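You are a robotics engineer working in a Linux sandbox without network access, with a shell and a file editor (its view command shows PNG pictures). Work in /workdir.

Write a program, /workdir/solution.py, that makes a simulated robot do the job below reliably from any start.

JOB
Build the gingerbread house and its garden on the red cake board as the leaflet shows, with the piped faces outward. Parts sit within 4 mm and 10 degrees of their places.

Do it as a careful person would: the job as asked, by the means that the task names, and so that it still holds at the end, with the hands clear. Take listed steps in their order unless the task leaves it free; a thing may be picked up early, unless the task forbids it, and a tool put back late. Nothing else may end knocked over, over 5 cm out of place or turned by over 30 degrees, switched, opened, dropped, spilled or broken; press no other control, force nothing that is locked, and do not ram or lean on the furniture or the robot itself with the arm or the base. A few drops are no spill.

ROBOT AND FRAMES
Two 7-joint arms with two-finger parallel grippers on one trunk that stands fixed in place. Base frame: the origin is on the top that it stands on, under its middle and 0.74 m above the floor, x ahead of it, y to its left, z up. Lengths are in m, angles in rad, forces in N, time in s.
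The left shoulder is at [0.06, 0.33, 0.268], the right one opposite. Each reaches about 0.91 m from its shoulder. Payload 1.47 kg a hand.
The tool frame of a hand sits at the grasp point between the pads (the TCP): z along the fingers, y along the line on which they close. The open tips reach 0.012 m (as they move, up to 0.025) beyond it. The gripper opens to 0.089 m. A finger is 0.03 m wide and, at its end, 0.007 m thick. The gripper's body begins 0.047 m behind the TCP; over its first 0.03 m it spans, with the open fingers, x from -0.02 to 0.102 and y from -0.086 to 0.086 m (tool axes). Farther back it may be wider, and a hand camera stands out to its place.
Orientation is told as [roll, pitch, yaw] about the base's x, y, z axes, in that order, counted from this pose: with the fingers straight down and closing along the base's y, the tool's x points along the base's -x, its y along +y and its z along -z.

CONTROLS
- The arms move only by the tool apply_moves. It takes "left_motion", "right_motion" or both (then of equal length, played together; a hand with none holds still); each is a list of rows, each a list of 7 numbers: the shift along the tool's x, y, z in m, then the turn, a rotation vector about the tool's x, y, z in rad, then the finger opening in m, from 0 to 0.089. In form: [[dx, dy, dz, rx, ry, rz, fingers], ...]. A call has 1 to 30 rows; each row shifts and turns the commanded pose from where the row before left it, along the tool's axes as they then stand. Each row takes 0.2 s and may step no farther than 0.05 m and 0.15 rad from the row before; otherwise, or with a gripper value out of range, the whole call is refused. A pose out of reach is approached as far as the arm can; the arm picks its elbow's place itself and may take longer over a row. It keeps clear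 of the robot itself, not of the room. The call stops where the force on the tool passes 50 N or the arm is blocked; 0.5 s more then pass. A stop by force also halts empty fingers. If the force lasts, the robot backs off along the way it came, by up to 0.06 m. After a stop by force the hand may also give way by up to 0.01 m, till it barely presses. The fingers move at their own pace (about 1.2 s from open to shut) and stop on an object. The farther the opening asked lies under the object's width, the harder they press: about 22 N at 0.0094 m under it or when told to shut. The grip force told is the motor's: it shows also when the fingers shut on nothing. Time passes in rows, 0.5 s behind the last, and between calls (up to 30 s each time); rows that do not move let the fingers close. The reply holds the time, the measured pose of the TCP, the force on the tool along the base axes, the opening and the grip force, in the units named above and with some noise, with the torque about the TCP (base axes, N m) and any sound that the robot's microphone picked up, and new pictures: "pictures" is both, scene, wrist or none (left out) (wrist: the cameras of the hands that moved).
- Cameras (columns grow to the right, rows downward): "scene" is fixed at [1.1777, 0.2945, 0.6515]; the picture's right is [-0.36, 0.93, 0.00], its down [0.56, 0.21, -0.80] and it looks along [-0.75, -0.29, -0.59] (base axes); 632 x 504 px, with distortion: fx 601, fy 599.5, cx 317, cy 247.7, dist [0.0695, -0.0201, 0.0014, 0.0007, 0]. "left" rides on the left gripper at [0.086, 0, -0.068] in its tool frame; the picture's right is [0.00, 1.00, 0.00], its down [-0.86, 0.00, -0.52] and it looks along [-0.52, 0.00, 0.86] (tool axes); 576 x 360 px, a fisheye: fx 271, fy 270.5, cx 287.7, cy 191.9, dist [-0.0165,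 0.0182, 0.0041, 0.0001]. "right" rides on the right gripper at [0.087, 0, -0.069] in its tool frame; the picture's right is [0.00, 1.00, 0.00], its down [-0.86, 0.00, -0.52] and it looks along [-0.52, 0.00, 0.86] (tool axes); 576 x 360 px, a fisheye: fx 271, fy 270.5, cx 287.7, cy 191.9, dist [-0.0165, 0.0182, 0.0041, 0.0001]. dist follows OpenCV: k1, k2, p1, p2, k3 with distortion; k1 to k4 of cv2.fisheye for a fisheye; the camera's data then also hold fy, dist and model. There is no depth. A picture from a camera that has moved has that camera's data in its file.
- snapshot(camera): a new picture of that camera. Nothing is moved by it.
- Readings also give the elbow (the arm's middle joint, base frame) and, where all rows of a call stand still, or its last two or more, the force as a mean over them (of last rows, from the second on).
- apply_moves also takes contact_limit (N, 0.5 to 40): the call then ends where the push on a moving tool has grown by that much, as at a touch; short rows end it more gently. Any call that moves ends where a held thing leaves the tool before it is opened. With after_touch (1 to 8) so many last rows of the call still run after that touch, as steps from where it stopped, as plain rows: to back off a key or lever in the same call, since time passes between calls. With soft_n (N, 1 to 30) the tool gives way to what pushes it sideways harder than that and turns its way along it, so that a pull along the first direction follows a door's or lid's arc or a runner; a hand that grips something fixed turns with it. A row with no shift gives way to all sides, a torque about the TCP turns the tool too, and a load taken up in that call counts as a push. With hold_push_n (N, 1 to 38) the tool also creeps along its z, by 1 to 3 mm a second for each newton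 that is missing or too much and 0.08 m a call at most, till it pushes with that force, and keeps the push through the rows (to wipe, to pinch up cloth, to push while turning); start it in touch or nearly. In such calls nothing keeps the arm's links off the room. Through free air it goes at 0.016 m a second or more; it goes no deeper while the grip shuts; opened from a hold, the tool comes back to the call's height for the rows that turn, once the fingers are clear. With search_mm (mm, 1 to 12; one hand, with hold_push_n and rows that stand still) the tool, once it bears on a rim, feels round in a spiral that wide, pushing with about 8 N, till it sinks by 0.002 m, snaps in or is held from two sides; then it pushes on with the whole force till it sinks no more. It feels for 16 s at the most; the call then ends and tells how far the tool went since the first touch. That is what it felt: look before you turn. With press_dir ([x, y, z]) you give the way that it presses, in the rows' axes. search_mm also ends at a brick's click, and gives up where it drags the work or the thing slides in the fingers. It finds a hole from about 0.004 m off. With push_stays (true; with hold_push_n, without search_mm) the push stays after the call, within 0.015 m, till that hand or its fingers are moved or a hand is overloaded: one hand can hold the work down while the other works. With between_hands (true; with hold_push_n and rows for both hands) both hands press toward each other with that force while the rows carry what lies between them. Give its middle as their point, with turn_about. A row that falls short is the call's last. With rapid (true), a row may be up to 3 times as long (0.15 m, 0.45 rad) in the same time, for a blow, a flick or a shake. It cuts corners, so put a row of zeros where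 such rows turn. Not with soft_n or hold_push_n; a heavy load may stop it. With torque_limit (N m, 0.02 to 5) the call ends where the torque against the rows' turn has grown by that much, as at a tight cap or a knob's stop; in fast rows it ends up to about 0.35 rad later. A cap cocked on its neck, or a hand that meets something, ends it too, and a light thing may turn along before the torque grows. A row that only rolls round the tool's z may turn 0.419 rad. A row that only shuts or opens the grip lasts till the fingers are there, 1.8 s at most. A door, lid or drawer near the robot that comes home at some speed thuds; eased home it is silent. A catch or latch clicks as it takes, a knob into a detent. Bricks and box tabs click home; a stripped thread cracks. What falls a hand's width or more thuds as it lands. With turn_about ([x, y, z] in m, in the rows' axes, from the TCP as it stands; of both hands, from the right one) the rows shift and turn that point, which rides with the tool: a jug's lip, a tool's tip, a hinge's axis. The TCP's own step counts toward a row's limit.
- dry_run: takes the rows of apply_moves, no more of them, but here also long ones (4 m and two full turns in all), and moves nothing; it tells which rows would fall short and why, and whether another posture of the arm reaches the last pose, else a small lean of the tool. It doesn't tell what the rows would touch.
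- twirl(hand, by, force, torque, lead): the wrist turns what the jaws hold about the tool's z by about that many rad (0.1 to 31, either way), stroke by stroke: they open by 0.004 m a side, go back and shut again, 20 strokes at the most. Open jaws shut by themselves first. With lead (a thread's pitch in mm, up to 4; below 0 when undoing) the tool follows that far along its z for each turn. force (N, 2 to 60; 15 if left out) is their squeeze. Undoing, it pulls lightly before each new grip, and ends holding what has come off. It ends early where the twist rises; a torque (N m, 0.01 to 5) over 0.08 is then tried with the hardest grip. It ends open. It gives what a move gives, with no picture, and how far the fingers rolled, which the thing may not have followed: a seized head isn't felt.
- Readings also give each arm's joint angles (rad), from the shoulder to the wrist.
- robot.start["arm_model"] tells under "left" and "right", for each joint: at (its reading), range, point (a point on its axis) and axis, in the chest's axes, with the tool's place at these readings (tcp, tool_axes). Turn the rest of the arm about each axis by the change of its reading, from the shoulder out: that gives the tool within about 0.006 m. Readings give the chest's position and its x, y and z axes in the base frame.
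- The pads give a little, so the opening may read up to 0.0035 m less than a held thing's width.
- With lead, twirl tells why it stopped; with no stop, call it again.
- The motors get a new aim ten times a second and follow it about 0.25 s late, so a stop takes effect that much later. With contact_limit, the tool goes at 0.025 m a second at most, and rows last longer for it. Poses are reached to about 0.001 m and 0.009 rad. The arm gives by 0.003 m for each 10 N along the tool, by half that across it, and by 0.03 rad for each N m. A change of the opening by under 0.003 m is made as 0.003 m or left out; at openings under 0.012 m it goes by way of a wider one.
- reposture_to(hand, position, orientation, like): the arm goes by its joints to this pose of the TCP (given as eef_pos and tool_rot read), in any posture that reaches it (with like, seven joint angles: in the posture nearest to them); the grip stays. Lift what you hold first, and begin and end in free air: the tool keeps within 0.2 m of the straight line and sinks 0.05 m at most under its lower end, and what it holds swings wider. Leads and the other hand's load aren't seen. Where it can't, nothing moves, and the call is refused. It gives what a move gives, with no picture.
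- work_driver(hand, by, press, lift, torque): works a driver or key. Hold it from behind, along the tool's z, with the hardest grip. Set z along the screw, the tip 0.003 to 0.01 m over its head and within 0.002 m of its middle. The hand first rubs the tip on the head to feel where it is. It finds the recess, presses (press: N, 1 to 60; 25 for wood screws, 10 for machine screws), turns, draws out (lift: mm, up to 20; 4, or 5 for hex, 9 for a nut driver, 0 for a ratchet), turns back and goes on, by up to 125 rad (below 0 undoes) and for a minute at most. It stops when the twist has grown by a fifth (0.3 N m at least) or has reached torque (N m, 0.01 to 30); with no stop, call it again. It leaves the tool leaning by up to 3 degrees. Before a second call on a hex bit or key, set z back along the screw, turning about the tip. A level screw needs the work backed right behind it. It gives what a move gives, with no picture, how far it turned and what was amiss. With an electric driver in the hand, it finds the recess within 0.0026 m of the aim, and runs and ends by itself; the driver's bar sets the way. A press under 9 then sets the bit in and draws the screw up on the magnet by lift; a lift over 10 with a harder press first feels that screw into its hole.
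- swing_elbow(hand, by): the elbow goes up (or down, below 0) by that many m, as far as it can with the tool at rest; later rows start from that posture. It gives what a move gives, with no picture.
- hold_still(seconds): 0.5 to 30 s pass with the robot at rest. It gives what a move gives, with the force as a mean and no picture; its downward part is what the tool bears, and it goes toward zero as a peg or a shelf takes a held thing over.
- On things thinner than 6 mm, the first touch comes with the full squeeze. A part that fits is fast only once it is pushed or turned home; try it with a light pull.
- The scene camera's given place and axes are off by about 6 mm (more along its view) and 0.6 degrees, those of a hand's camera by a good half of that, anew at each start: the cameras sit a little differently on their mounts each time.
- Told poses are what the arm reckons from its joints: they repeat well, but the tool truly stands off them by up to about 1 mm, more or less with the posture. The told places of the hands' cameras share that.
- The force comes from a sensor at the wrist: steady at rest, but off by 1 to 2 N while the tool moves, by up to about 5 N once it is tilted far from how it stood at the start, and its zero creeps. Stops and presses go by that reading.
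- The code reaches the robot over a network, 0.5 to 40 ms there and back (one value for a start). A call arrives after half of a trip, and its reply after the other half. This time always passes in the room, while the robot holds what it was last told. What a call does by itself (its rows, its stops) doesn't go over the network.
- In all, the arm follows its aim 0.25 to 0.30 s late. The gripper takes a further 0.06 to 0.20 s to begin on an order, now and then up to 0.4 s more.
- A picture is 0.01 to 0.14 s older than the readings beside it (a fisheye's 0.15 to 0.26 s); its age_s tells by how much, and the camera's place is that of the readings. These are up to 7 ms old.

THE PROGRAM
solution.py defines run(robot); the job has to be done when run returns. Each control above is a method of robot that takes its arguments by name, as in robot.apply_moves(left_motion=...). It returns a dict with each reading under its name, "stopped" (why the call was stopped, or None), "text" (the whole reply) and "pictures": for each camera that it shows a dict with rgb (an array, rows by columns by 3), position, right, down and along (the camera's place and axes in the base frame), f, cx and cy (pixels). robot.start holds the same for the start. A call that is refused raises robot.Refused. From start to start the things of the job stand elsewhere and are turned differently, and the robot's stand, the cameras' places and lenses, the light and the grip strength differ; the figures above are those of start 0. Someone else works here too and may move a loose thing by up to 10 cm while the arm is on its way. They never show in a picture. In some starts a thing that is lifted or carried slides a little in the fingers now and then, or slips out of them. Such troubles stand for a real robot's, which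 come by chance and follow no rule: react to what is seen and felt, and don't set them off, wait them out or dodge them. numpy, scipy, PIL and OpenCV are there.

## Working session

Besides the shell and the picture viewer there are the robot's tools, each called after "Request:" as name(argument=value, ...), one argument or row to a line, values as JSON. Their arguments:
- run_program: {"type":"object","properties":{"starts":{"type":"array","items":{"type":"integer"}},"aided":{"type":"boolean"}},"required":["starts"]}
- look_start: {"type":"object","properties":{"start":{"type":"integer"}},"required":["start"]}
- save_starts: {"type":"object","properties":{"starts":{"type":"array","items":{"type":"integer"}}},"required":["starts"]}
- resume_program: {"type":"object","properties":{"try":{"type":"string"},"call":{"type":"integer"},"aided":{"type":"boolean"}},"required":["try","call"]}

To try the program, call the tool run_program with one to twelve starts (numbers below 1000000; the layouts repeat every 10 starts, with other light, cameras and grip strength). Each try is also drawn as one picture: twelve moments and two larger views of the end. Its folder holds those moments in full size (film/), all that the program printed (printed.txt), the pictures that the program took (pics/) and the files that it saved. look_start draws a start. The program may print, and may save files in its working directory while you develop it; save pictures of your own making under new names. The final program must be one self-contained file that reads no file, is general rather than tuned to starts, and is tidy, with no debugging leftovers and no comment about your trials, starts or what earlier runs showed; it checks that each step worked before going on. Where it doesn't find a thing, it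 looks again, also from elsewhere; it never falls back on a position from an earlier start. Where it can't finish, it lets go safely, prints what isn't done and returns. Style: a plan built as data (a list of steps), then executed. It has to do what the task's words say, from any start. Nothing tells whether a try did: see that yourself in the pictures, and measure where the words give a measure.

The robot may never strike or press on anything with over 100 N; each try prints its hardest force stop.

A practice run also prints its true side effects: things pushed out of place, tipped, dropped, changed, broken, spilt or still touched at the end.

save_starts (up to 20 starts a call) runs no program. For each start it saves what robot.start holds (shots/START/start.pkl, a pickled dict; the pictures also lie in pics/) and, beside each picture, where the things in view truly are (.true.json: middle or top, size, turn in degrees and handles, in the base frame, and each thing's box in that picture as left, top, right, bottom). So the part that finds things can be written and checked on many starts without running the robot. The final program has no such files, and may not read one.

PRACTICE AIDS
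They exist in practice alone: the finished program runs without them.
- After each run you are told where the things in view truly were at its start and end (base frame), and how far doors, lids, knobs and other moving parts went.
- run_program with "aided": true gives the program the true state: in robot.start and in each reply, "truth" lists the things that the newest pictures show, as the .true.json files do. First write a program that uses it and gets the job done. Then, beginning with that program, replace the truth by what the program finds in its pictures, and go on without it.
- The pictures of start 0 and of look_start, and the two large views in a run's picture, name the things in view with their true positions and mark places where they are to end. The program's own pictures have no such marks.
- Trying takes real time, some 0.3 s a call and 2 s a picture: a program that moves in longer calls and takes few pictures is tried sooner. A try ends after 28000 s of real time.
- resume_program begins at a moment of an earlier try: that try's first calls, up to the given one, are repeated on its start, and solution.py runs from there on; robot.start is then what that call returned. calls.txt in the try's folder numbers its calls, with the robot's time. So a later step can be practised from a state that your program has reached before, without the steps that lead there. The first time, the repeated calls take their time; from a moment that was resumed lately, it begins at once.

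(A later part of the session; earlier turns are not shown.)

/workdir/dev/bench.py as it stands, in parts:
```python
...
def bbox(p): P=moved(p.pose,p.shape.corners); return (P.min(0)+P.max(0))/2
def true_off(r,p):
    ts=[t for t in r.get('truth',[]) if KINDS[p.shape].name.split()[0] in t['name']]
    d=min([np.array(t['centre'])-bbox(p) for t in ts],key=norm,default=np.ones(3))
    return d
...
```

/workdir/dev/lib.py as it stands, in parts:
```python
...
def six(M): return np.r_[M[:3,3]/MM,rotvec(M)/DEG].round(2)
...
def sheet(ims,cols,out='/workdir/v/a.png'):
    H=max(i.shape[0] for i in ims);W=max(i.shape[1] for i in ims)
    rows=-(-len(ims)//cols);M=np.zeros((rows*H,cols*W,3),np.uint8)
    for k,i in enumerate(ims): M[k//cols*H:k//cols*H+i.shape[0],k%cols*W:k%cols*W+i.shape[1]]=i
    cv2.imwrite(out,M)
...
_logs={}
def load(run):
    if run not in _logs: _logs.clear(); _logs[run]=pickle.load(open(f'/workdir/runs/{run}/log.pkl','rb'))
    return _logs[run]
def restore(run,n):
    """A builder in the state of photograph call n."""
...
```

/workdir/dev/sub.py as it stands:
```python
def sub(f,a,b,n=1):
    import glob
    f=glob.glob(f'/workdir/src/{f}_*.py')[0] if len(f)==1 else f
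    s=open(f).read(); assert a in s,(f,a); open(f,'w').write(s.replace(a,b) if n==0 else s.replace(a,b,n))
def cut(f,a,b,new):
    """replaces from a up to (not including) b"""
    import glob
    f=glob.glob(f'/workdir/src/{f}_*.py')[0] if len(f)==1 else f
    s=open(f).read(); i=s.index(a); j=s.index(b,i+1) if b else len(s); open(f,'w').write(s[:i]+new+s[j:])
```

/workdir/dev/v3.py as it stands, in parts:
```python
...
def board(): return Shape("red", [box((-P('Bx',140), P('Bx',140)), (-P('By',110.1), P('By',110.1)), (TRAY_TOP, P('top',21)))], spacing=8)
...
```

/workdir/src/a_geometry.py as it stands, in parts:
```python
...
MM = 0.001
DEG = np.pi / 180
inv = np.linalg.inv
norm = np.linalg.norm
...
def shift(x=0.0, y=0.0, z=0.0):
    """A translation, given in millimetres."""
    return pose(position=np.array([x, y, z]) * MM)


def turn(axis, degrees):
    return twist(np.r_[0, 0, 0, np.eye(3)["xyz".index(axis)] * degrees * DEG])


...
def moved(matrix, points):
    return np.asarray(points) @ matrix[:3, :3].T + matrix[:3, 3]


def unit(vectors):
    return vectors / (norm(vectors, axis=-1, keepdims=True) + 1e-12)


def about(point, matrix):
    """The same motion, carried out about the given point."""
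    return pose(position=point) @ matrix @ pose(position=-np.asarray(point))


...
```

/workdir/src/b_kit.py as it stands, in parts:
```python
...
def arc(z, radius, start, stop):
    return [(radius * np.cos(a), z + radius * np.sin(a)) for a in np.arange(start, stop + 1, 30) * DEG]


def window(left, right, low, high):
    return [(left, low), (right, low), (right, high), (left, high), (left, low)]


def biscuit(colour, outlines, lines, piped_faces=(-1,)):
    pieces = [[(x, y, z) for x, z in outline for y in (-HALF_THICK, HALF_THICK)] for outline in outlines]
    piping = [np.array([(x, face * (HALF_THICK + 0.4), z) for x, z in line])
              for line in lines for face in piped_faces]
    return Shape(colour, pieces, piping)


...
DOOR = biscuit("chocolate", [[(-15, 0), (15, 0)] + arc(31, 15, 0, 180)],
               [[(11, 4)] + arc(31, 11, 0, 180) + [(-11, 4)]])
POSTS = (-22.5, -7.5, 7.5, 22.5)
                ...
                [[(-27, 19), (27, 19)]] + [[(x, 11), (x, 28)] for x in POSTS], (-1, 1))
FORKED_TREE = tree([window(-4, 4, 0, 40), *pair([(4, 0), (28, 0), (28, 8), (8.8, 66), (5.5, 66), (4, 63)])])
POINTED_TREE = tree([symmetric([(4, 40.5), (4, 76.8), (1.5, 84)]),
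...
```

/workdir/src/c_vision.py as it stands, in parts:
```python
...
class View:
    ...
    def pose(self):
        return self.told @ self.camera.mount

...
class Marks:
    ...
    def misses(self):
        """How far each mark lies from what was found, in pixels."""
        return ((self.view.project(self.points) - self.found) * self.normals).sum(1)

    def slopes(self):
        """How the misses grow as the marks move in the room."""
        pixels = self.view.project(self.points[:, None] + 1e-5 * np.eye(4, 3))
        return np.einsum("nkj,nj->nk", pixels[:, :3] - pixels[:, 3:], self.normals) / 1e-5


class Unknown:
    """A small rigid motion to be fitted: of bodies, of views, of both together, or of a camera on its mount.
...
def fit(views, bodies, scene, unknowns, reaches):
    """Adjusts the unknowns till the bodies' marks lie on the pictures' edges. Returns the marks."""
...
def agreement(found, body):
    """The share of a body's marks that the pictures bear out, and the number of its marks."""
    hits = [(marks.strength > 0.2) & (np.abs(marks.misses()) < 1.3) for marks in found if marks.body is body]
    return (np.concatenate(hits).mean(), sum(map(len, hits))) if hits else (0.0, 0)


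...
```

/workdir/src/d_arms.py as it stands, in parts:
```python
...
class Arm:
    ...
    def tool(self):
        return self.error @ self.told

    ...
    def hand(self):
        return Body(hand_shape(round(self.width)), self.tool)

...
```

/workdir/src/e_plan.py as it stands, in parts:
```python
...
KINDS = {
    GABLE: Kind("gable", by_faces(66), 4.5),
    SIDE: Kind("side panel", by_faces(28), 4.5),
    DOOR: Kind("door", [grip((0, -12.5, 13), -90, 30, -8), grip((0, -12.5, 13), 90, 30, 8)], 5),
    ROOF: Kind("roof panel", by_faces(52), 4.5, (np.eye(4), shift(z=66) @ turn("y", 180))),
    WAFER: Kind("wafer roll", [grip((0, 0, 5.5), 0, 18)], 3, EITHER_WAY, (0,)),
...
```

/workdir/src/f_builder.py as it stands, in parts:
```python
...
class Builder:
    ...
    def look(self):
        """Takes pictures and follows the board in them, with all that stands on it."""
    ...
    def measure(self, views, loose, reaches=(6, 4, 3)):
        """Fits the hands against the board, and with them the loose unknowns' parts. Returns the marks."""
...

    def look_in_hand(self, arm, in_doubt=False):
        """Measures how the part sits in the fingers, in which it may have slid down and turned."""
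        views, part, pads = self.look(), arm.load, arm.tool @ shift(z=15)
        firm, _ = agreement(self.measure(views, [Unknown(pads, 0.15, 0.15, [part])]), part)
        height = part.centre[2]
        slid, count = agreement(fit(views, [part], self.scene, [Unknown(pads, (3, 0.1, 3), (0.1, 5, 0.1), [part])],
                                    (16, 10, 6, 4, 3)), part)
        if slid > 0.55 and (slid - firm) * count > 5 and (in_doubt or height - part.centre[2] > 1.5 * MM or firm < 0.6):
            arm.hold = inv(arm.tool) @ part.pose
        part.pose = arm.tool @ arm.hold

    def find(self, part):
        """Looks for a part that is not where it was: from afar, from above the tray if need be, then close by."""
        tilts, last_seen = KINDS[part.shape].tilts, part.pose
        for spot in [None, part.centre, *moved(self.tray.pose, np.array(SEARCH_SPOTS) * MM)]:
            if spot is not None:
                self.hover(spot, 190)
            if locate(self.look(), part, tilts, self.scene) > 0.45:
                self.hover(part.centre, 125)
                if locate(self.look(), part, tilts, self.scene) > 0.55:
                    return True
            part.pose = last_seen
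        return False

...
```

```bash
cd /workdir/dev; cat show.py; cat > /tmp/t.py <<'EOF'
from lib import *
from bench import *
run='022_start37'; start,log=load(run)
for n in (357,363,365,373,380):
    b=restore(run,n); r=log[n-1][2]
    for t in r['truth']:
        if 'fence' in t['name']:
            c=moved(inv(b.board.pose),t['centre'])/MM
            if c[0]<0: print(n,c,{k:v for k,v in t.items() if k not in('name','centre','box')}, six(inv(b.board.pose)@b.arms[1].told))
EOF
PYTHONPATH=. python /tmp/t.py; python show.py 022_start37:365 022_start37:373
```

```text
# show.py run:call[:part index] ... : refit as look_in_hand / look_at does and draw the marks
from lib import *
import lib
ims=[]; N=int(os.environ.get('N',400)); out='/workdir/v/a.png'
if os.path.exists(out): os.remove(out)
for arg in sys.argv[1:]:
    run,n,*k=arg.split(':'); b=restore(run,int(n)); F=[]; f0=lib.fit
    def spy(v,*a):
        r=f0(v,*a); F[:]=[v,r]; return r
    lib.fit=spy
    if k: part=b.parts[int(k[0])]; b.look_at(part)
    else:
        arm=[a for a in b.arms if a.load][0]; part=arm.load; h=arm.hold
        try: b.look_in_hand(arm)
        except Hitch as e: print(e)
        print('hold change',six(arm.hold@inv(h)))
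    lib.fit=f0
    print(six(inv(b.board.pose)@part.pose),['%.2f/%d'%agreement([m for m in F[1] if m.view is v],part) for v in F[0]])
    ims+=[around(v,[m for m in F[1] if m.body is part],part.centre,part.shape.radius/MM*1.25+8,N) for v in F[0]]
sheet(ims,3)
hold change [-2.73  0.26  1.86  0.    0.87  0.03]
[-90.14 -87.45  35.31   0.7   -0.05   0.26] ['0.48/27', '0.97/79', '0.56/27']
hold change [-5.57 -0.01 -4.29  0.   13.13 -0.  ]
[-90.37 -82.92  28.45  13.09  -0.21  -0.3 ] ['0.59/17', '0.95/62', '0.68/40']Traceback (most recent call last):
  File "/tmp/t.py", line 1, in <module>
    from lib import *
  File "/workdir/dev/lib.py", line 3, in <module>
    for f in sorted(glob.glob('/workdir/src/[a-y]_*.py')): exec(compile(open(f).read(),f,'exec'))
                                                           ~~~~^^^^^^^^^^^^^^^^^^^^^^^^^^^^^^^^^^
  File "/workdir/src/a_geometry.py", line 11, in <module>
    import cv2
ModuleNotFoundError: No module named 'cv2'
```

View /workdir/v/a.png

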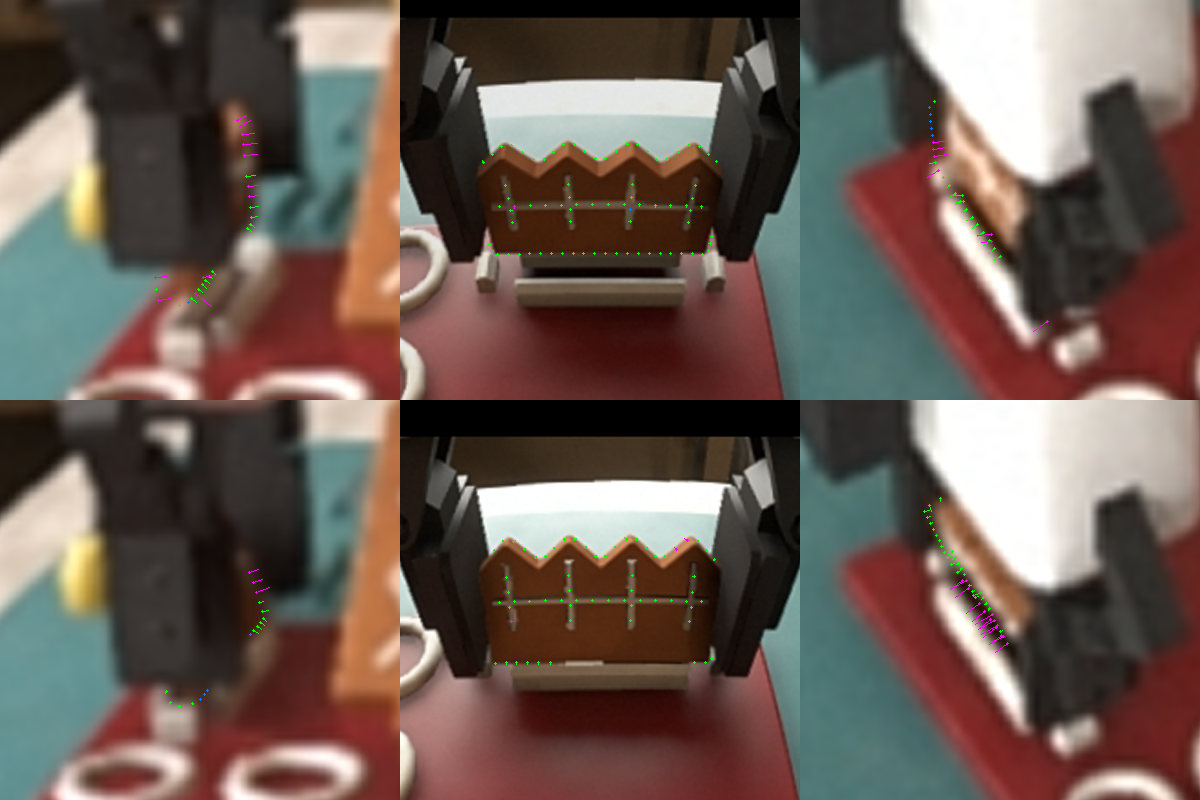

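```bash
cd /workdir/dev; cp /tmp/t.py t9.py; python t9.py; cd ..; for r in runs/01[78]* runs/02[12]*; do for s in left right; do ./lg $(basename $r) "STEP $s fence" "PLACED $s fence" | grep -E ' wide|c4' | sed 's/^\[[^]]*\]//; s/F \[.*\] w//; s/TOUCH row/T/' | tr '\n' ' ' | cut -c1-200 | sed "s|^|${r#runs/} |"; done; done | grep wide
```

```text
357 [-199.99  -89.99   26.  ] {'size': [0.06, 0.007, 0.031], 'yaw': 43.0, 'tilt': 0, 'foot_top_z': [0.01, 0.041]} [-200.    -89.71   78.2   126.61  127.49   -0.25]
363 [-89.76 -84.7   75.  ] {'size': [0.06, 0.007, 0.031], 'yaw': 43.0, 'tilt': 0, 'foot_top_z': [0.06, 0.091]} [-90.38 -84.93  91.5  126.61 127.6   -0.38]
365 [-89.48 -84.76  53.  ] {'size': [0.06, 0.007, 0.031], 'yaw': 43.0, 'tilt': 0, 'foot_top_z': [0.037, 0.068]} [-90.05 -84.64  68.7  126.63 127.59  -0.38]
373 [-90.62 -84.04  44.  ] {'size': [0.06, 0.007, 0.031], 'yaw': 43.0, 'tilt': 15, 'foot_top_z': [0.029, 0.06]} [-90.91 -81.85  57.   126.91 126.38  -1.02]
380 [ -90.7  -120.81   20.  ] {'size': [0.06, 0.007, 0.031], 'yaw': 43.0, 'tilt': 117, 'foot_top_z': [0.01, 0.03]} [-190.3  -194.93  149.8   -70.33  143.62   13.35]
017_start21  wide [-1.2 -0.1 1.4 0. 1.5 -0. ] 0.79/141  r 6 c4 [-88.8 -84.4 53.1]  58.0 5.4  
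017_start21  wide [ 2.9 -0. 1.3 -0. 22. 0. ] 0.66/119  l 6 c4 [ 89.6 -84.7 54.4]  58.0 6.0  
017_start24  wide [-0.8 0. 0.8 0. 0.6 -0. ] 0.87/157  r 6 c4 [-89.8 -84.6 53.5]  58.0 5.2  
017_start24  wide [-1.1 0.1 4.2 0. 2.5 0. ] 0.79/146  l 7 c4 [ 90.3 -86.5 58.2]  58.0 5.0  
017_start26  wide [-0.9 -0. 0.9 -0. 0.2 -0. ] 0.77/161  r 6 c4 [-89.5 -85. 53.6]  58.1 4.8  
017_start26  wide [-1.4 -0.1 1.4 -0. 0.4 -0. ] 0.84/143  l 6 c4 [ 89.5 -85. 53.4]  58.1 4.7  
017_start27  wide [-2.6 0. 2.5 -0. 0.6 0. ] 0.74/133  r 6 c4 [-89.3 -85. 53.5]  57.5 6.5  
017_start27  wide [-1.4 -0.1 1.3 -0. 1.2 -0. ] 0.80/112  l 6 c4 [ 89.5 -84.7 54.1]  57.5 6.9  
018_start30  wide [-0.5 -0. 1.6 -0. 4.6 0. ] 0.61/127  r 6 c4 [-89.3 -85.2 53.9]  57.6 5.7  
018_start30  wide [ 3.1 0. 2.1 0. 23. 0. ] 0.50/106  l 6 c4 [ 90. -84.9 54.7]  57.6 7.0 T 6  
018_start31  wide [-2.3 0.1 2.2 0. 1.3 0. ] 0.73/134  r 6 c4 [-89.5 -85.5 53.5]  57.5 6.0  
018_start31  wide [-1.3 -0.1 1.1 -0. 1.2 -0. ] 0.85/106  l 6 c4 [ 89.7 -85.1 53.8]  58.0 4.5  
018_start32  wide [-0.6 0.1 0.6 0. 1. -0. ] 0.83/132  r 6 c4 [-88.8 -84.9 52.7]  57.7 6.3  
018_start32  wide [-1.3 0.1 1.3 0. 1.4 -0. ] 0.83/115  l 6 c4 [ 89.6 -85. 55. ]  57.7 5.8  
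018_start33  wide [-1.5 0. 1.4 -0. 0.7 0. ] 0.70/148  r 6 c4 [-89.6 -84.9 54.6]  58.0 5.1  
018_start33  wide [ 1. -0. 2.4 -0. 19.8 -0. ] 0.67/130  l 6 c4 [ 89.8 -85.1 55.4]  58.0 5.3  
018_start35  wide [-1. 0. 1.1 0. -0.3 0. ] 0.80/147  r 6 c4 [-88.5 -85.7 53.2]  58.1 4.8  
018_start35  wide [-1.4 0.2 1.5 0. 0.1 -0. ] 0.81/132  l 6 c4 [ 89.7 -85.3 54.8]  58.1 5.8  
018_start38  wide [-1.5 -0. 1.4 0. 1.1 -0. ] 0.85/149  r 6 c4 [-89.5 -84.9 54.4]  57.9 5.5  
018_start38  wide [-1.6 0. 1.7 0. 1.1 -0. ] 0.93/125  l 6 c4 [ 89.7 -86.2 55. ]  57.9 4.6  
018_start39  wide [-2.1 -0. 2.1 -0. 0.1 0. ] 0.71/143  r 6 c4 [-89.7 -84.8 53.6]  58.0 4.7  
018_start39  wide [-1.5 0.1 2.2 0. 0.1 -0. ] 0.75/117  l 6 c4 [ 89.5 -84.9 56.1]  58.0 5.0  
018_start43  wide [-0.2 0. 1.4 0. 0.5 -0. ] 0.91/117  r 6 c4 [-89.4 -85. 53.5]  58.1 5.3  
018_start43  wide [-1.1 -0.1 1.2 -0. 1.3 0. ] 0.93/97  l 6 c4 [ 90.1 -84.4 53.9]  58.1 4.3  
021_start35  wide [-0.8 -0.1 0.7 -0. -0.5 0. ] 0.72/148  r 6 c4 [-89.8 -85.4 53.1]  58.1 6.2 T 6  
021_start35  wide [-1.3 0.1 1.4 0. 0.9 0. ] 0.86/128  l 6 c4 [ 90. -85.7 54.4]  58.1 4.7  
021_start46  wide [-1.2 0. 1.4 0. 1.6 -0. ] 0.84/140  r 6 c4 [-89.6 -84.5 54. ]  58.0 4.5  
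021_start46  wide [-1.1 0. 1.1 0. 0.8 -0. ] 0.87/119  l 6 c4 [ 89.7 -85. 53.9]  58.0 4.8  
022_start34  wide [-0.8 -0. 0.6 -0. -1.4 0. ] 0.86/154  r 6 c4 [-88.8 -85.5 53.1]  58.0 4.8  
022_start34  wide [-1.6 -0.1 1.6 -0. 1.2 -0. ] 0.91/133  l 6 c4 [ 89.3 -87.2 60.6]  58.0 5.7 T 6   l 3 c4 [ 89.1 -86.1 55.7]  58.0 5.6  
022_start36  wide [-0.7 0.1 0.5 0. -0. 0. ] 0.88/143  r 6 c4 [-89.4 -84.6 53. ]  57.9 5.5  
022_start36  wide [-1.3 0.1 1.2 0. 0.5 -0. ] 0.88/134  l 6 c4 [ 90.3 -85.4 59.6]  57.9 5.4 T 6   l 3 c4 [ 90.4 -85. 54.1]  57.9 5.7  
022_start37  wide [-2.2 0.1 2. 0. 0.9 0. ] 0.79/133  r 7 c4 [-90.3 -81.3 61.1]  58.1 5.1 T 7   r 3 c4 [-90.6 -81.7 60. ]  58.1 6.2 T 3   r 2 c4 [-90.6 -82.3 58.2]  58.1 5.5 T 2   r 1 c4 [-91.1 -81.9 57. ]  58.1 6
022_start37  wide [-1. 0. 0.7 -0. 1.6 0. ] 0.74/108  l 6 c4 [ 90.8 -85.3 52.8]  58.1 4.7  
022_start40  wide [-0.9 0. 0.9 -0. 0.3 0. ] 0.91/138  r 6 c4 [-89.9 -84.9 54.1]  58.0 5.1  
022_start40  wide [-1.3 -0.1 1.1 -0. 1.1 0. ] 0.87/115  l 6 c4 [ 90. -85.8 54.3]  58.0 5.0  
022_start44  wide [-1. 0.1 1. -0. 0.5 0. ] 0.84/125  r 6 c4 [-89.1 -85.1 53.6]  58.0 4.7  
022_start44  wide [-1.4 0.1 1.2 0. 1.5 0. ] 0.76/112  l 6 c4 [ 89.9 -84.9 53.5]  58.0 5.5  
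022_start47  wide [-1.4 0. 1.4 -0. 0.1 0. ] 0.80/148  r 6 c4 [-89.7 -85. 53.1]  58.5 5.1  
022_start47  wide [-1.5 -0.1 1.5 -0. 2.4 0. ] 0.89/133  l 6 c4 [ 89.1 -86.9 54.3]  58.1 4.0  
```

```bash
cd /workdir/dev; cat > x1.py <<'EOF'
# extracts the first look_in_hand of each carry (and the seated looks) into a small file
from lib import *
import lib
out=[]
for r in sorted(glob.glob('/workdir/runs/*/log.pkl')):
    run=r.split('/')[-2]
    if run<sys.argv[1]: continue
    start,log=load(run); first=True
    for n,(c,a,rep) in enumerate(log,1):
        if isinstance(rep,str) or 'state' not in a: continue
        by=a['state']['by']
        if 'look_at' in by: first=True
        if 'look_in_hand' in by and first:
            first=False; s={k:v for k,v in start.items() if k!='pictures'}
            out.append((run,n,s,(c,a,rep)))
pickle.dump(out,open('/tmp/hand.pkl','wb')); print(len(out))
EOF
python x1.py 015; ls -la /tmp/hand.pkl
cat > h1.py <<'EOF'
from lib import *
import lib,collections
from bench import bbox,true_off
def cases(f='/tmp/hand.pkl'):
    for run,n,s,e in pickle.load(open(f,'rb')):
        lib._logs[run]=(s,{n-1:e}); b=restore(run,n); arm=[x for x in b.arms if x.load][0]
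        yield f'{run[1:3]}/{run.split("start")[1]}:{n}',b,arm,arm.load,e[2]
if __name__=='__main__':
  N=collections.Counter()
  for tag,b,arm,p,r in cases():
    d=true_off(r,p); N[KINDS[p.shape].name]+=1
    if .0018<norm(d)<.04:
        t=min([t for t in r['truth']],key=lambda t:norm(np.array(t['centre'])-bbox(p)))
        print(tag,KINDS[p.shape].name,(d@arm.tool[:3,:3]/MM).round(1),'g',(-arm.tool[2,:3]).round(1),'tilt',t['tilt'],round(np.arccos(p.pose[2,2].clip(-1,1))/DEG))
  print(N)
EOF
python h1.py
```

```text
530
-rw-r--r-- 1 agent agent 1170593329 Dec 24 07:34 /tmp/hand.pkl
15/21:39 gable [ 0.7  0.7 -1.7] g [-0. -0.  1.] tilt 0 0
15/21:60 gable [-1.  -0.8  4.2] g [-0. -0.  1.] tilt 0 0
15/24:83 side panel [ 0.4 -0.4  6.3] g [ 0. -0.  1.] tilt 0 0
15/27:133 door [ 1.3 -0.1  3.3] g [ 0.1 -0.   1. ] tilt 0 0
15/27:159 roof panel [ 3.4 -0.3  5.3] g [0.  0.8 0.6] tilt 55 55
15/27:352 fence [ 0.8 -0.7  1.5] g [0. 0. 1.] tilt 0 0
15/28:142 roof panel [-1.8  0.6 -0.7] g [0.  0.8 0.6] tilt 55 55
15/28:184 wafer roll [-0.1 -0.3 -1.9] g [ 0. -0.  1.] tilt 90 0
15/29:220 wafer roll [ 1.5 -0.1 -1.4] g [ 0. -0.  1.] tilt 89 0
15/29:327 fence [0.8 0.6 1.5] g [ 0. -0.  1.] tilt 0 0
17/21:58 gable [-0.2 -0.6  5.6] g [ 0. -0.  1.] tilt 0 0
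17/21:98 side panel [ 2.   0.  -0.8] g [-0. -0.  1.] tilt 0 0
17/21:321 fence [ 1.4 -0.9  2. ] g [-0. -0.  1.] tilt 0 0
17/24:299 pointed tree [1.3 0.3 1.4] g [-0.3 -0.   1. ] tilt 1 0
17/24:336 fence [0.8 0.2 5.6] g [ 0. -0.  1.] tilt 0 0
17/26:88 gable [-1.7  0.5  0.9] g [0. 0. 1.] tilt 1 0
17/26:130 side panel [ 0.1 -0.5  4.4] g [ 0. -0.  1.] tilt 0 0
17/26:361 fence [-0.5 -1.1  1.7] g [ 0. -0.  1.] tilt 0 0
17/27:39 gable [-0.2 -0.4  3.2] g [-0. -0.  1.] tilt 0 0
17/27:85 side panel [-1.  -0.1  6.6] g [-0. -0.  1.] tilt 1 0
17/27:350 fence [ 1.3 -0.4  1.5] g [-0. -0.  1.] tilt 0 0
18/32:166 roof panel [ 1.5  1.  -0.5] g [-0.  -0.7  0.7] tilt 43 43
18/33:132 door [0.2 0.2 2.5] g [ 0.1 -0.   1. ] tilt 1 0
18/33:338 fence [ 0.8 -0.1  2.9] g [-0. -0.  1.] tilt 0 0
18/34:63 gable [-1.6 -0.5  0.7] g [-0. -0.  1.] tilt 0 0
18/34:104 side panel [ 1.2 -0.7  4.6] g [0. 0. 1.] tilt 0 0
18/34:125 door [ 1.4 -0.7  1. ] g [ 0.1 -0.   1. ] tilt 0 0
18/34:148 door [ 0.6  0.3 -2.4] g [0.3 0.  1. ] tilt 11 9
18/34:211 roof panel [ 0.1 -0.5 -2.4] g [-0.  -0.7  0.7] tilt 43 43
18/35:104 side panel [-1.4  0.5  7.4] g [0. 0. 1.] tilt 2 0
18/36:138 side panel [-0.8  0.9  5.3] g [0. 0. 1.] tilt 1 0
18/36:318 pointed tree [ 1.9  0.1 -0.2] g [-0. -0.  1.] tilt 0 0
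18/37:61 gable [ 0.4 -0.4  7. ] g [-0. -0.  1.] tilt 0 0
18/37:181 roof panel [-0.2  0.4  3.9] g [-0.  -0.7  0.7] tilt 43 43
18/39:41 gable [ 0.5 -0.  14.5] g [ 0. -0.  1.] tilt 0 0
18/39:60 gable [-0.3  0.3  4. ] g [ 0. -0.  1.] tilt 1 0
18/39:79 side panel [-0.5  0.6  2.1] g [-0.  0.  1.] tilt 0 0
18/39:100 side panel [-1.7 -0.4 -0.7] g [0. 0. 1.] tilt 0 0
18/39:161 roof panel [2.6 0.3 3.6] g [-0.  -0.7  0.7] tilt 43 43
18/39:335 fence [-0.7 -0.6  3.6] g [-0.  0.  1.] tilt 0 0
18/43:340 fence [ 1.7 -0.6  1.5] g [ 0. -0.  1.] tilt 0 0
21/35:332 pointed tree [0.3 0.2 1.9] g [-0.3  0.   1. ] tilt 1 0
21/35:374 fence [-0.2 -0.1  1.9] g [ 0. -0.  1.] tilt 0 0
22/34:127 door [ 1.7 -0.5  0.6] g [0.1 0.  1. ] tilt 0 0
22/34:375 fence [ 0.6 -0.6  1.8] g [ 0. -0.  1.] tilt 0 0
22/36:85 side panel [-0.3  0.2  9.6] g [-0. -0.  1.] tilt 0 0
22/36:154 roof panel [-0.3  1.2 11.1] g [0.  0.8 0.6] tilt 54 55
22/36:351 pointed tree [1.8 0.1 0.9] g [-0.3 -0.   1. ] tilt 0 0
22/36:429 purple drop [0.6 0.3 3. ] g [-0.5 -0.   0.9] tilt 3 0
22/37:107 side panel [-1.8  0.2  0.2] g [-0. -0.  1.] tilt 0 0
22/40:124 door [1.6 0.8 3.5] g [0.1 0.  1. ] tilt 1 0
22/44:82 side panel [-0.3 -0.3  2.4] g [ 0. -0.  1.] tilt 0 0
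22/44:147 roof panel [-2.1  0.2 -0.1] g [-0.   0.8  0.6] tilt 55 55
Counter({'gable': 64, 'side panel': 64, 'roof panel': 64, 'forked tree': 62, 'pointed tree': 56, 'fence': 52, 'yellow drop': 51, 'purple drop': 51, 'door': 33, 'wafer roll': 33})
```

```bash
cd /workdir/dev; cat > h2.py <<'EOF'
from h1 import *
R=collections.defaultdict(lambda:collections.defaultdict(list)); W=collections.defaultdict(list)
for tag,b,arm,p,r in cases():
    d=true_off(r,p)
    if .0022<norm(d)<.04: continue
    name=KINDS[p.shape].name; views=b.look(); pads=arm.tool@shift(z=15)
    f=b.measure(views,[Unknown(pads,.02,.02,[p])]); own=views[b.arms.index(arm)]
    for m in f:
        if m.body is p and m.view is own:
            s=m.slopes()@p.pose[:3,:3]; s[:,1]=0
            for l,e,st,sl,pi in zip(m.lines,m.misses(),m.strength,s,m.piped):
                if st>.2 and abs(e)<4 and norm(sl)>300: R[name][(round(l[0,0]/MM,1),round(l[0,2]/MM,1),bool(pi))].append(-e*sl/(sl@sl)/MM)
    u=Unknown(pads,(3,.1,3),(.1,5,.1),[p]); fit(views,[p],b.scene,[u],(4,3,3)); W[name].append(np.r_[u.total[:3]/MM,u.total[3:]/DEG][[0,2,4]])
ims=[]
for name,D in R.items():
    print(name,np.median(W[name],0),np.std(W[name],0))
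    if 'drop' in name or 'wafer' in name: continue
    im=np.full((420,600,3),255,np.uint8); S=4 if name not in('fence','door') else 8
    for (x,z,pi),v in D.items():
        if len(v)<5: continue
        e=np.median(v,0); a=(int(300+S*x),int(400-S*z)); c=(int(300+S*x+20*e[0]),int(400-S*z-20*e[2]))
        cv2.circle(im,a,2,(200,0,0) if pi else (0,0,0),-1); cv2.line(im,a,c,(0,0,255))
    ims.append(im)
sheet(ims,3)
pickle.dump({k:dict(v) for k,v in R.items()},open('/tmp/h2.pkl','wb'))
EOF
python h2.py; grep -h wide ../runs/015_start27/log.txt | grep '^\[159'; grep -h wide ../runs/018_start39/log.txt | grep '^\[161'
```

```text
gable [ 0.    0.53 -0.35] [0.61 0.53 0.46]
side panel [-0.19  0.32 -0.23] [0.86 0.48 0.34]
door [-1.74  0.83  4.55] [0.71 0.42 1.72]
roof panel [-0.35  0.24  0.05] [0.9  0.46 0.28]
wafer roll [0.29 0.52 0.02] [0.66 0.41 0.7 ]
forked tree [-0.15  0.59  0.2 ] [0.61 0.76 1.37]
pointed tree [-0.3   0.43  0.33] [0.75 0.44 0.3 ]
fence [-1.18  1.09  0.62] [0.49 0.51 0.79]
yellow drop [-0.29  0.44  0.05] [0.68 0.7  1.72]
purple drop [-0.33  0.5  -1.04] [0.82 0.82 1.33]
[159  332.5]    wide [ 2.5  0.1  5.8 -0.1  2.6  0.1] 0.87/476
[161  325.6]    wide [-0.1  0.1  5.8  0.   1.1  0. ] 0.68/186
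```

View /workdir/v/a.png

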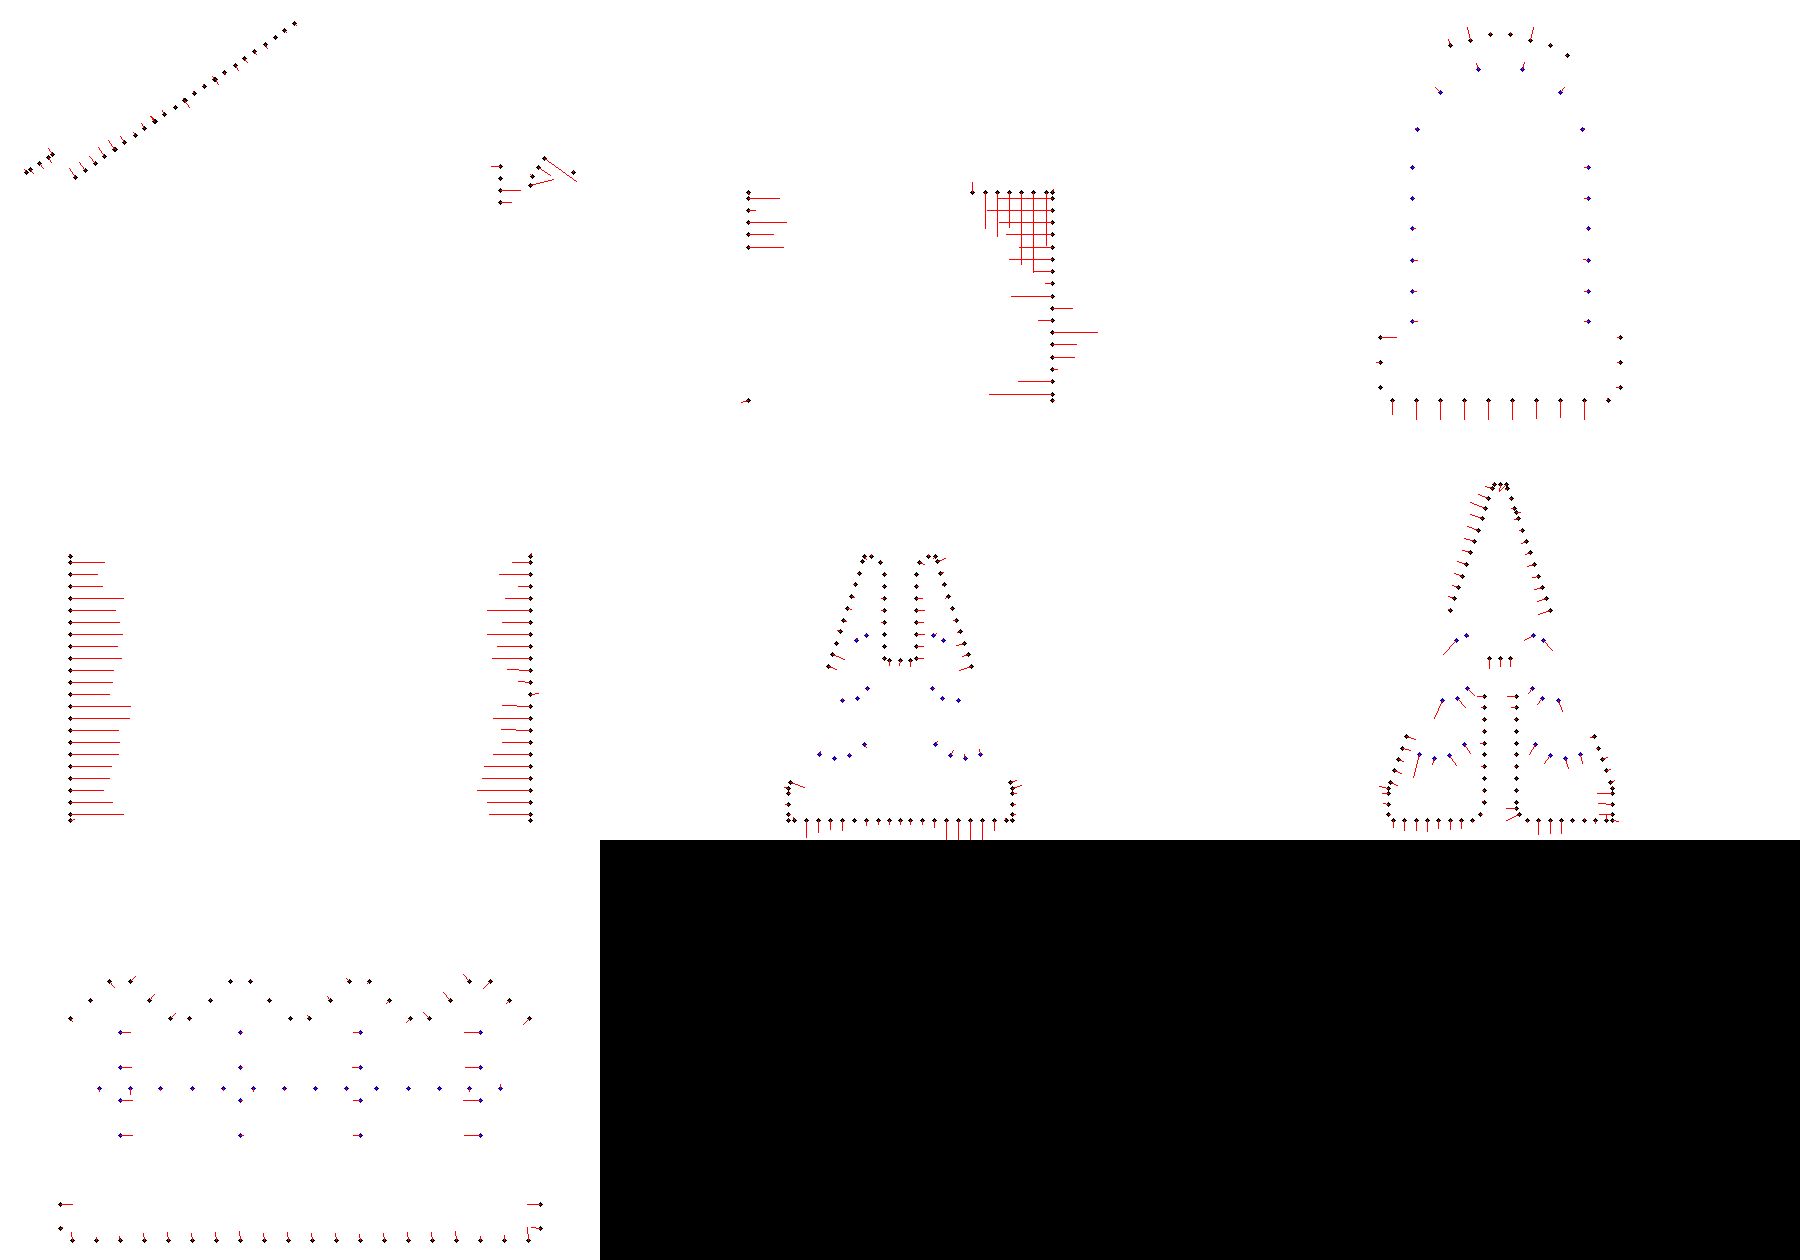

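```bash
cd /workdir/dev; python - <<'EOF'
import json,pickle,numpy as np
for t in json.load(open('/workdir/shots/0/pics/000_scene.true.json'))['things']: print(t['name'],t['size'])
R=pickle.load(open('/tmp/h2.pkl','rb'))
for k in ('fence','door'):
    print(k,[(x,z,int(p),*np.median(v,0)[[0,2]].round(1).tolist()) for (x,z,p),v in sorted(R[k].items()) if len(v)>5 and x>=0].__repr__().replace('np.float64',''))
EOF
N=600 python show.py 022_start34:127 022_start44:$(grep -A30 'STEP door' ../runs/022_start44/log.txt | grep -m1 wide | cut -c2-4 | tr -d ' ')
```

```text
red cake board [0.28, 0.22, 0.02]
gingerbread gable [0.137, 0.007, 0.095]
gingerbread gable [0.137, 0.007, 0.095]
gingerbread roof panel [0.115, 0.007, 0.066]
gingerbread roof panel [0.115, 0.007, 0.066]
gingerbread side panel [0.076, 0.007, 0.052]
gingerbread side panel [0.076, 0.007, 0.052]
chocolate door [0.03, 0.007, 0.046]
forked tree biscuit [0.056, 0.007, 0.066]
pointed tree biscuit [0.056, 0.007, 0.084]
gingerbread fence [0.06, 0.007, 0.031]
forked tree biscuit [0.056, 0.007, 0.066]
pointed tree biscuit [0.056, 0.007, 0.084]
gingerbread fence [0.06, 0.007, 0.031]
wafer roll [0.018, 0.018, 0.11]
yellow fruit drop [0.02, 0.02, 0.022]
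fence [((1.2), (27.7), 0, -0.1, 0.1), ((1.5), (0.0), 0, -0.0, 0.3), ((1.9), (19.0), 1, 0.0, -0.0), ((3.8), (30.0), 0, -0.2, 0.2), ((4.5), (0.0), 0, -0.0, 0.3), ((5.8), (19.0), 1, 0.0, -0.1), ((6.2), (32.3), 0, -0.2, 0.2), ((7.5), (0.0), 0, -0.0, 0.3), ((7.5), (13.1), 1, -0.3, -0.0), ((7.5), (17.4), 1, -0.3, -0.0), ((7.5), (21.6), 1, -0.4, -0.0), ((7.5), (25.9), 1, -0.3, -0.0), ((8.7), (32.3), 0, -0.1, -0.1), ((9.6), (19.0), 1, 0.0, -0.0), ((10.5), (0.0), 0, -0.0, 0.3), ((11.2), (30.0), 0, -0.2, -0.2), ((13.5), (0.0), 0, -0.0, 0.4), ((13.5), (19.0), 1, -0.0, 0.0), ((13.8), (27.7), 0, -0.2, -0.2), ((16.2), (27.7), 0, -0.3, 0.3), ((16.5), (0.0), 0, -0.0, 0.4), ((17.4), (19.0), 1, 0.0, -0.0), ((18.8), (30.0), 0, -0.3, 0.4), ((19.5), (0.0), 0, -0.0, 0.4), ((21.2), (19.0), 1, 0.0, -0.2), ((21.2), (32.3), 0, -0.3, 0.3), ((22.5), (0.0), 0, 0.0, 0.2), ((22.5), (13.1), 1, -0.8, 0.0), ((22.5), (17.4), 1, -0.8, 0.0), ((22.5), (21.6), 1, -0.7, 0.0), ((22.5), (25.9), 1, -0.8, 0.0), ((23.8), (32.3), 0, -0.3, -0.3), ((25.1), (19.0), 1, -0.0, 0.2), ((25.5), (0.0), 0, 0.0, 0.2), ((26.2), (30.0), 0, -0.2, -0.2), ((28.5), (0.0), 0, -0.0, 0.6), ((28.7), (27.7), 0, -0.3, -0.3), ((30.0), (1.5), 0, -0.4, 0.0), ((30.0), (4.4), 0, -0.6, 0.0)]
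door [((1.3), (45.7), 0, 0.0, 0.1), ((1.5), (0.0), 0, 0.0, -1.0), ((2.8), (41.3), 1, 0.1, 0.3), ((3.8), (45.0), 0, 0.2, 0.6), ((4.5), (0.0), 0, 0.0, -0.9), ((6.3), (44.3), 0, 0.0, 0.0), ((7.5), (0.0), 0, 0.0, -0.9), ((7.5), (38.5), 1, 0.2, 0.2), ((8.4), (43.1), 0, -0.0, -0.0), ((10.3), (33.8), 1, 0.1, 0.0), ((10.5), (0.0), 0, 0.0, -1.0), ((11.0), (9.8), 1, -0.2, 0.0), ((11.0), (13.6), 1, -0.2, 0.0), ((11.0), (17.5), 1, -0.2, 0.0), ((11.0), (21.4), 1, -0.1, 0.0), ((11.0), (25.2), 1, -0.2, 0.0), ((11.0), (29.1), 1, -0.2, 0.0), ((13.5), (0.0), 0, -0.0, 0.1), ((15.0), (1.6), 0, -0.2, 0.0), ((15.0), (4.7), 0, -0.1, 0.0), ((15.0), (7.8), 0, -0.1, 0.0)]
hold change [-0.01 -0.08  0.02  0.02  0.03  0.01]
[  0.42 -18.66  37.53   0.04   0.07   0.13] ['0.38/56', '0.33/15', '0.55/11']
hold change [ 0.    0.37  0.04 -0.04  0.01 -0.06]
[  0.05 -18.52  38.83  -0.14   0.17   0.15] ['0.08/65', '0.62/16', '0.00/0']
```

View /workdir/v/a.png

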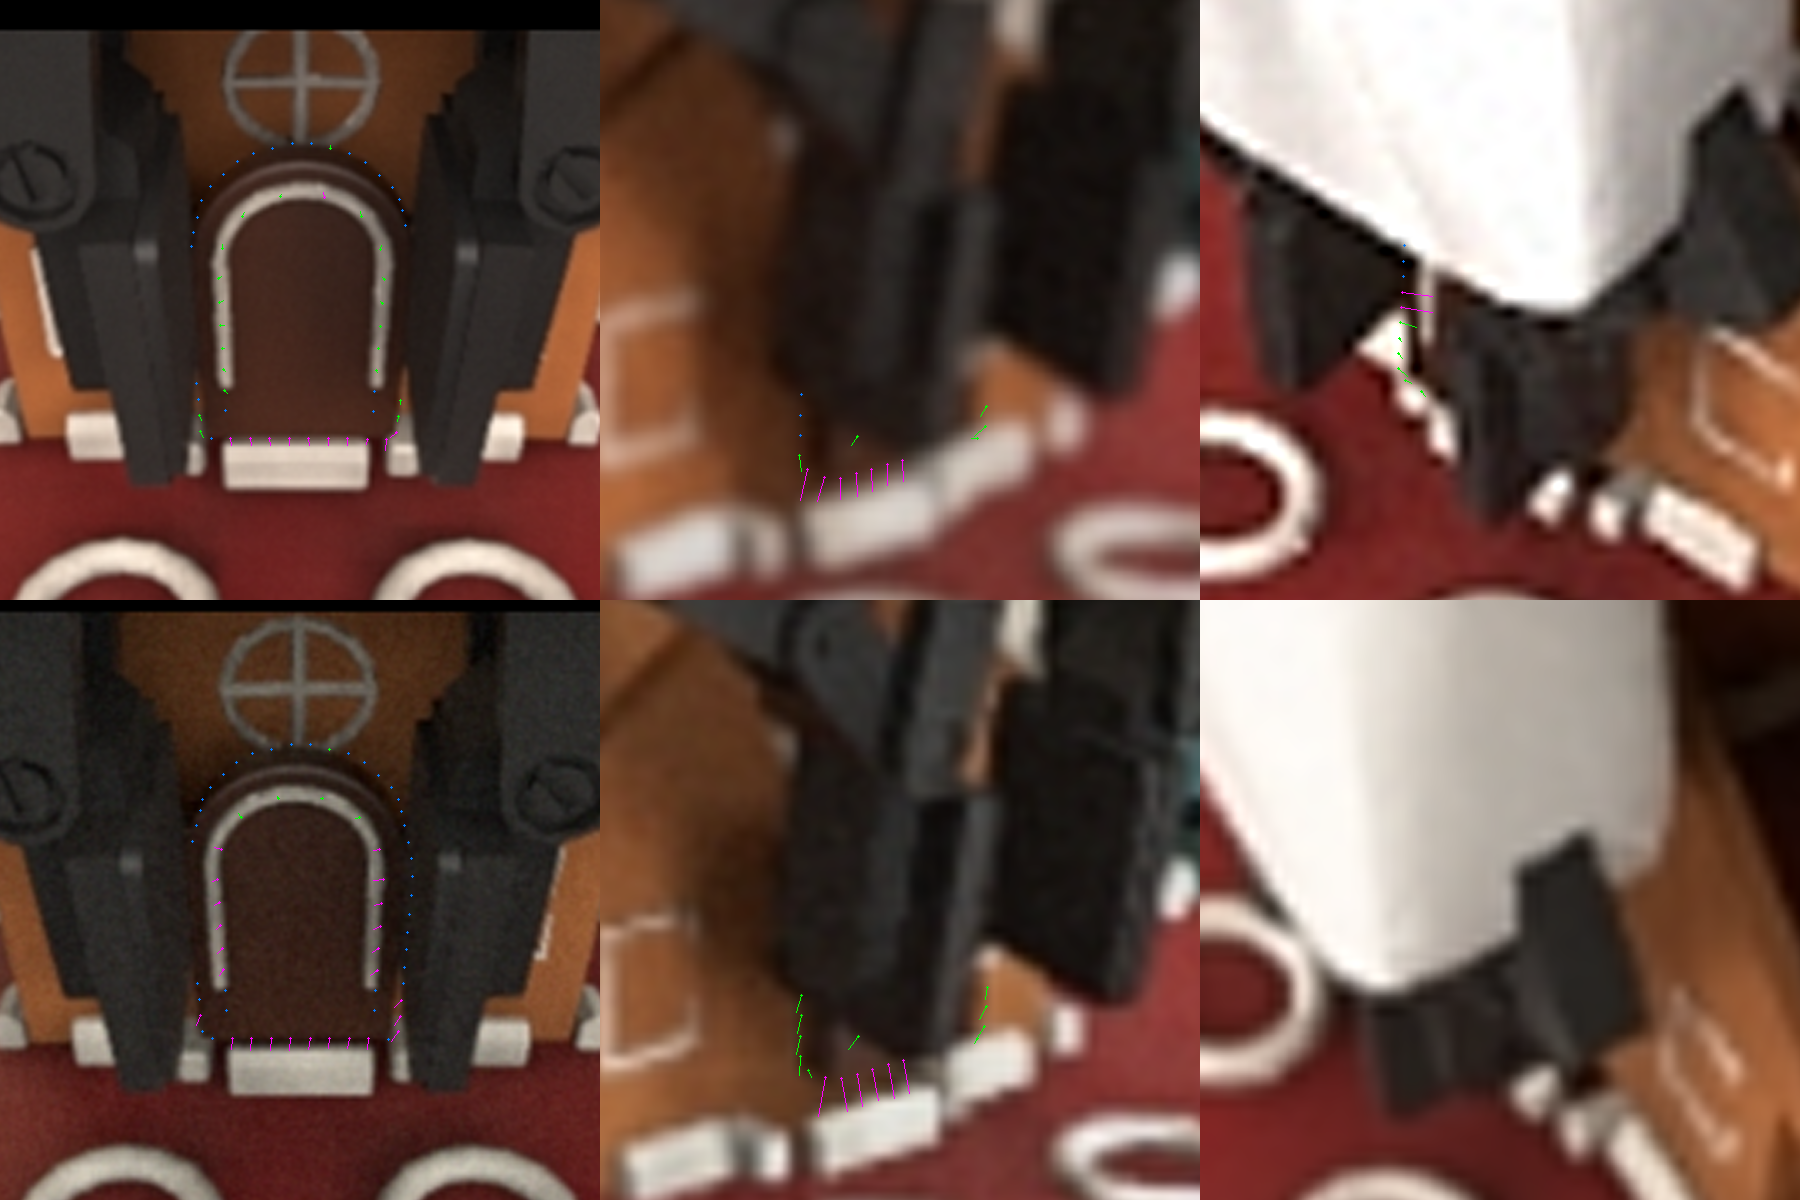

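```bash
cd /workdir/dev; cat > ed.py <<'EOF'
from sub import *
sub('b','[[(11, 4)] + arc(31, 11, 0, 180) + [(-11, 4)]]','[[(11, 8)] + arc(31, 11, 0, 180) + [(-11, 8)]]')
cut('b','POSTS =','FORKED_TREE =','''POSTS = (-21.9, -7.3, 7.3, 21.9)
FENCE = biscuit("ginger", [window(-30, 30, 0, 26.5)] + [[(x - 7.3, 26.5), (x + 7.3, 26.5), (x, 33.5)] for x in POSTS],
                [[(-27, 19), (27, 19)]] + [[(x, 11), (x, 28)] for x in POSTS], (-1, 1))
''')
cut('f','    def look_in_hand','    def find(self','''    def look_in_hand(self, arm, in_doubt=False):
        """Measures how the part sits in the fingers. It may have slid down, or any way once it has met something."""
        views, part = self.look(), arm.load
        pads = arm.tool @ shift(z=15) @ turn("y", np.arctan2(-arm.tool[2, 0], -arm.tool[2, 2]) / DEG)
        best, _ = agreement(self.measure(views, [Unknown(pads, 0.15, 0.15, [part])]), part)
        for mm, degrees in [PRI] + [(3, 5)] * in_doubt:
            loose = Unknown(pads, (mm, 0.1, 4), (0.1, degrees, 0.1), [part])
            share, count = agreement(fit(views, [part], self.scene, [loose], (16, 10, 6, 4, 3)), part)
            if share > 0.45 and (share - best) * count > 5 and (in_doubt or loose.total[2] > MM):
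                best, arm.hold = share, inv(arm.tool) @ part.pose
            part.pose = arm.tool @ arm.hold

''')
EOF
python ed.py; cat > h3.py <<'EOF'
from h1 import *
lib.PRI=eval(sys.argv[1]); rng=np.random.default_rng(0); G=collections.defaultdict(list); seen=collections.Counter()
for tag,b,arm,p,r in cases():
    d=true_off(r,p); name=KINDS[p.shape].name
    if .0028<norm(d)<.04:
        b.look_in_hand(arm); G['real',''].append((tag+name[:3],norm(true_off(r,p)[:2])/MM,abs(true_off(r,p)[2])/MM)); continue
    seen[name]+=1
    if .002<norm(d)<.04 or seen[name]>40: continue
    h=arm.hold; B=b.board.pose
    for mode in sys.argv[2:]:
        arm.hold=h
        if mode=='slid':
            g=-arm.tool[2,:3]*(1,0,1); m=unit(g)*rng.uniform(2.5,5 if 'drop' in name else 10)
            arm.hold=inv(shift(*m)@about((0,0,.015),turn('y',rng.normal()*1.2)))@h
        if mode=='turned': arm.hold=inv(shift(z=-rng.uniform(0,5))@about((0,0,.015),turn('y',rng.normal()*(8 if name in('door','fence') else 3))))@h
        b.look_in_hand(arm,mode in('doubt','turned')); foot=[(p.shape.low[0],0,0),(p.shape.high[0],0,0)]
        e=(moved(inv(h)@arm.hold,foot)-foot)/MM
        G[mode,name].append((tag,np.abs(e[:,:2]).max(),np.abs(e[:,2]).max()))
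for k,v in sorted(G.items()):
    A=np.array([x[1:] for x in v]); print('%-6s %-12s n%2d'%(*k,len(v)),'side %.1f %.1f %.1f %s | z %.1f %.1f %.1f %s'%(*np.percentile(A[:,0],(50,90,100)),v[A[:,0].argmax()][0],*np.percentile(A[:,1],(50,90,100)),v[A[:,1].argmax()][0]))
EOF
free -m | head -2; (python h3.py "(0.15,0.3)" firm slid > /tmp/o1 &  python h3.py "(0.3,0.8)" firm slid > /tmp/o2; wait); cat /tmp/o1; echo; cat /tmp/o2
```

```text
               total        used        free      shared  buff/cache   available
Mem:            3984         355        3060          13         814        3629
Still running in the background as job /tmp/bash_jobs.1000/70fd5eb000d3 (pid 22048).
```

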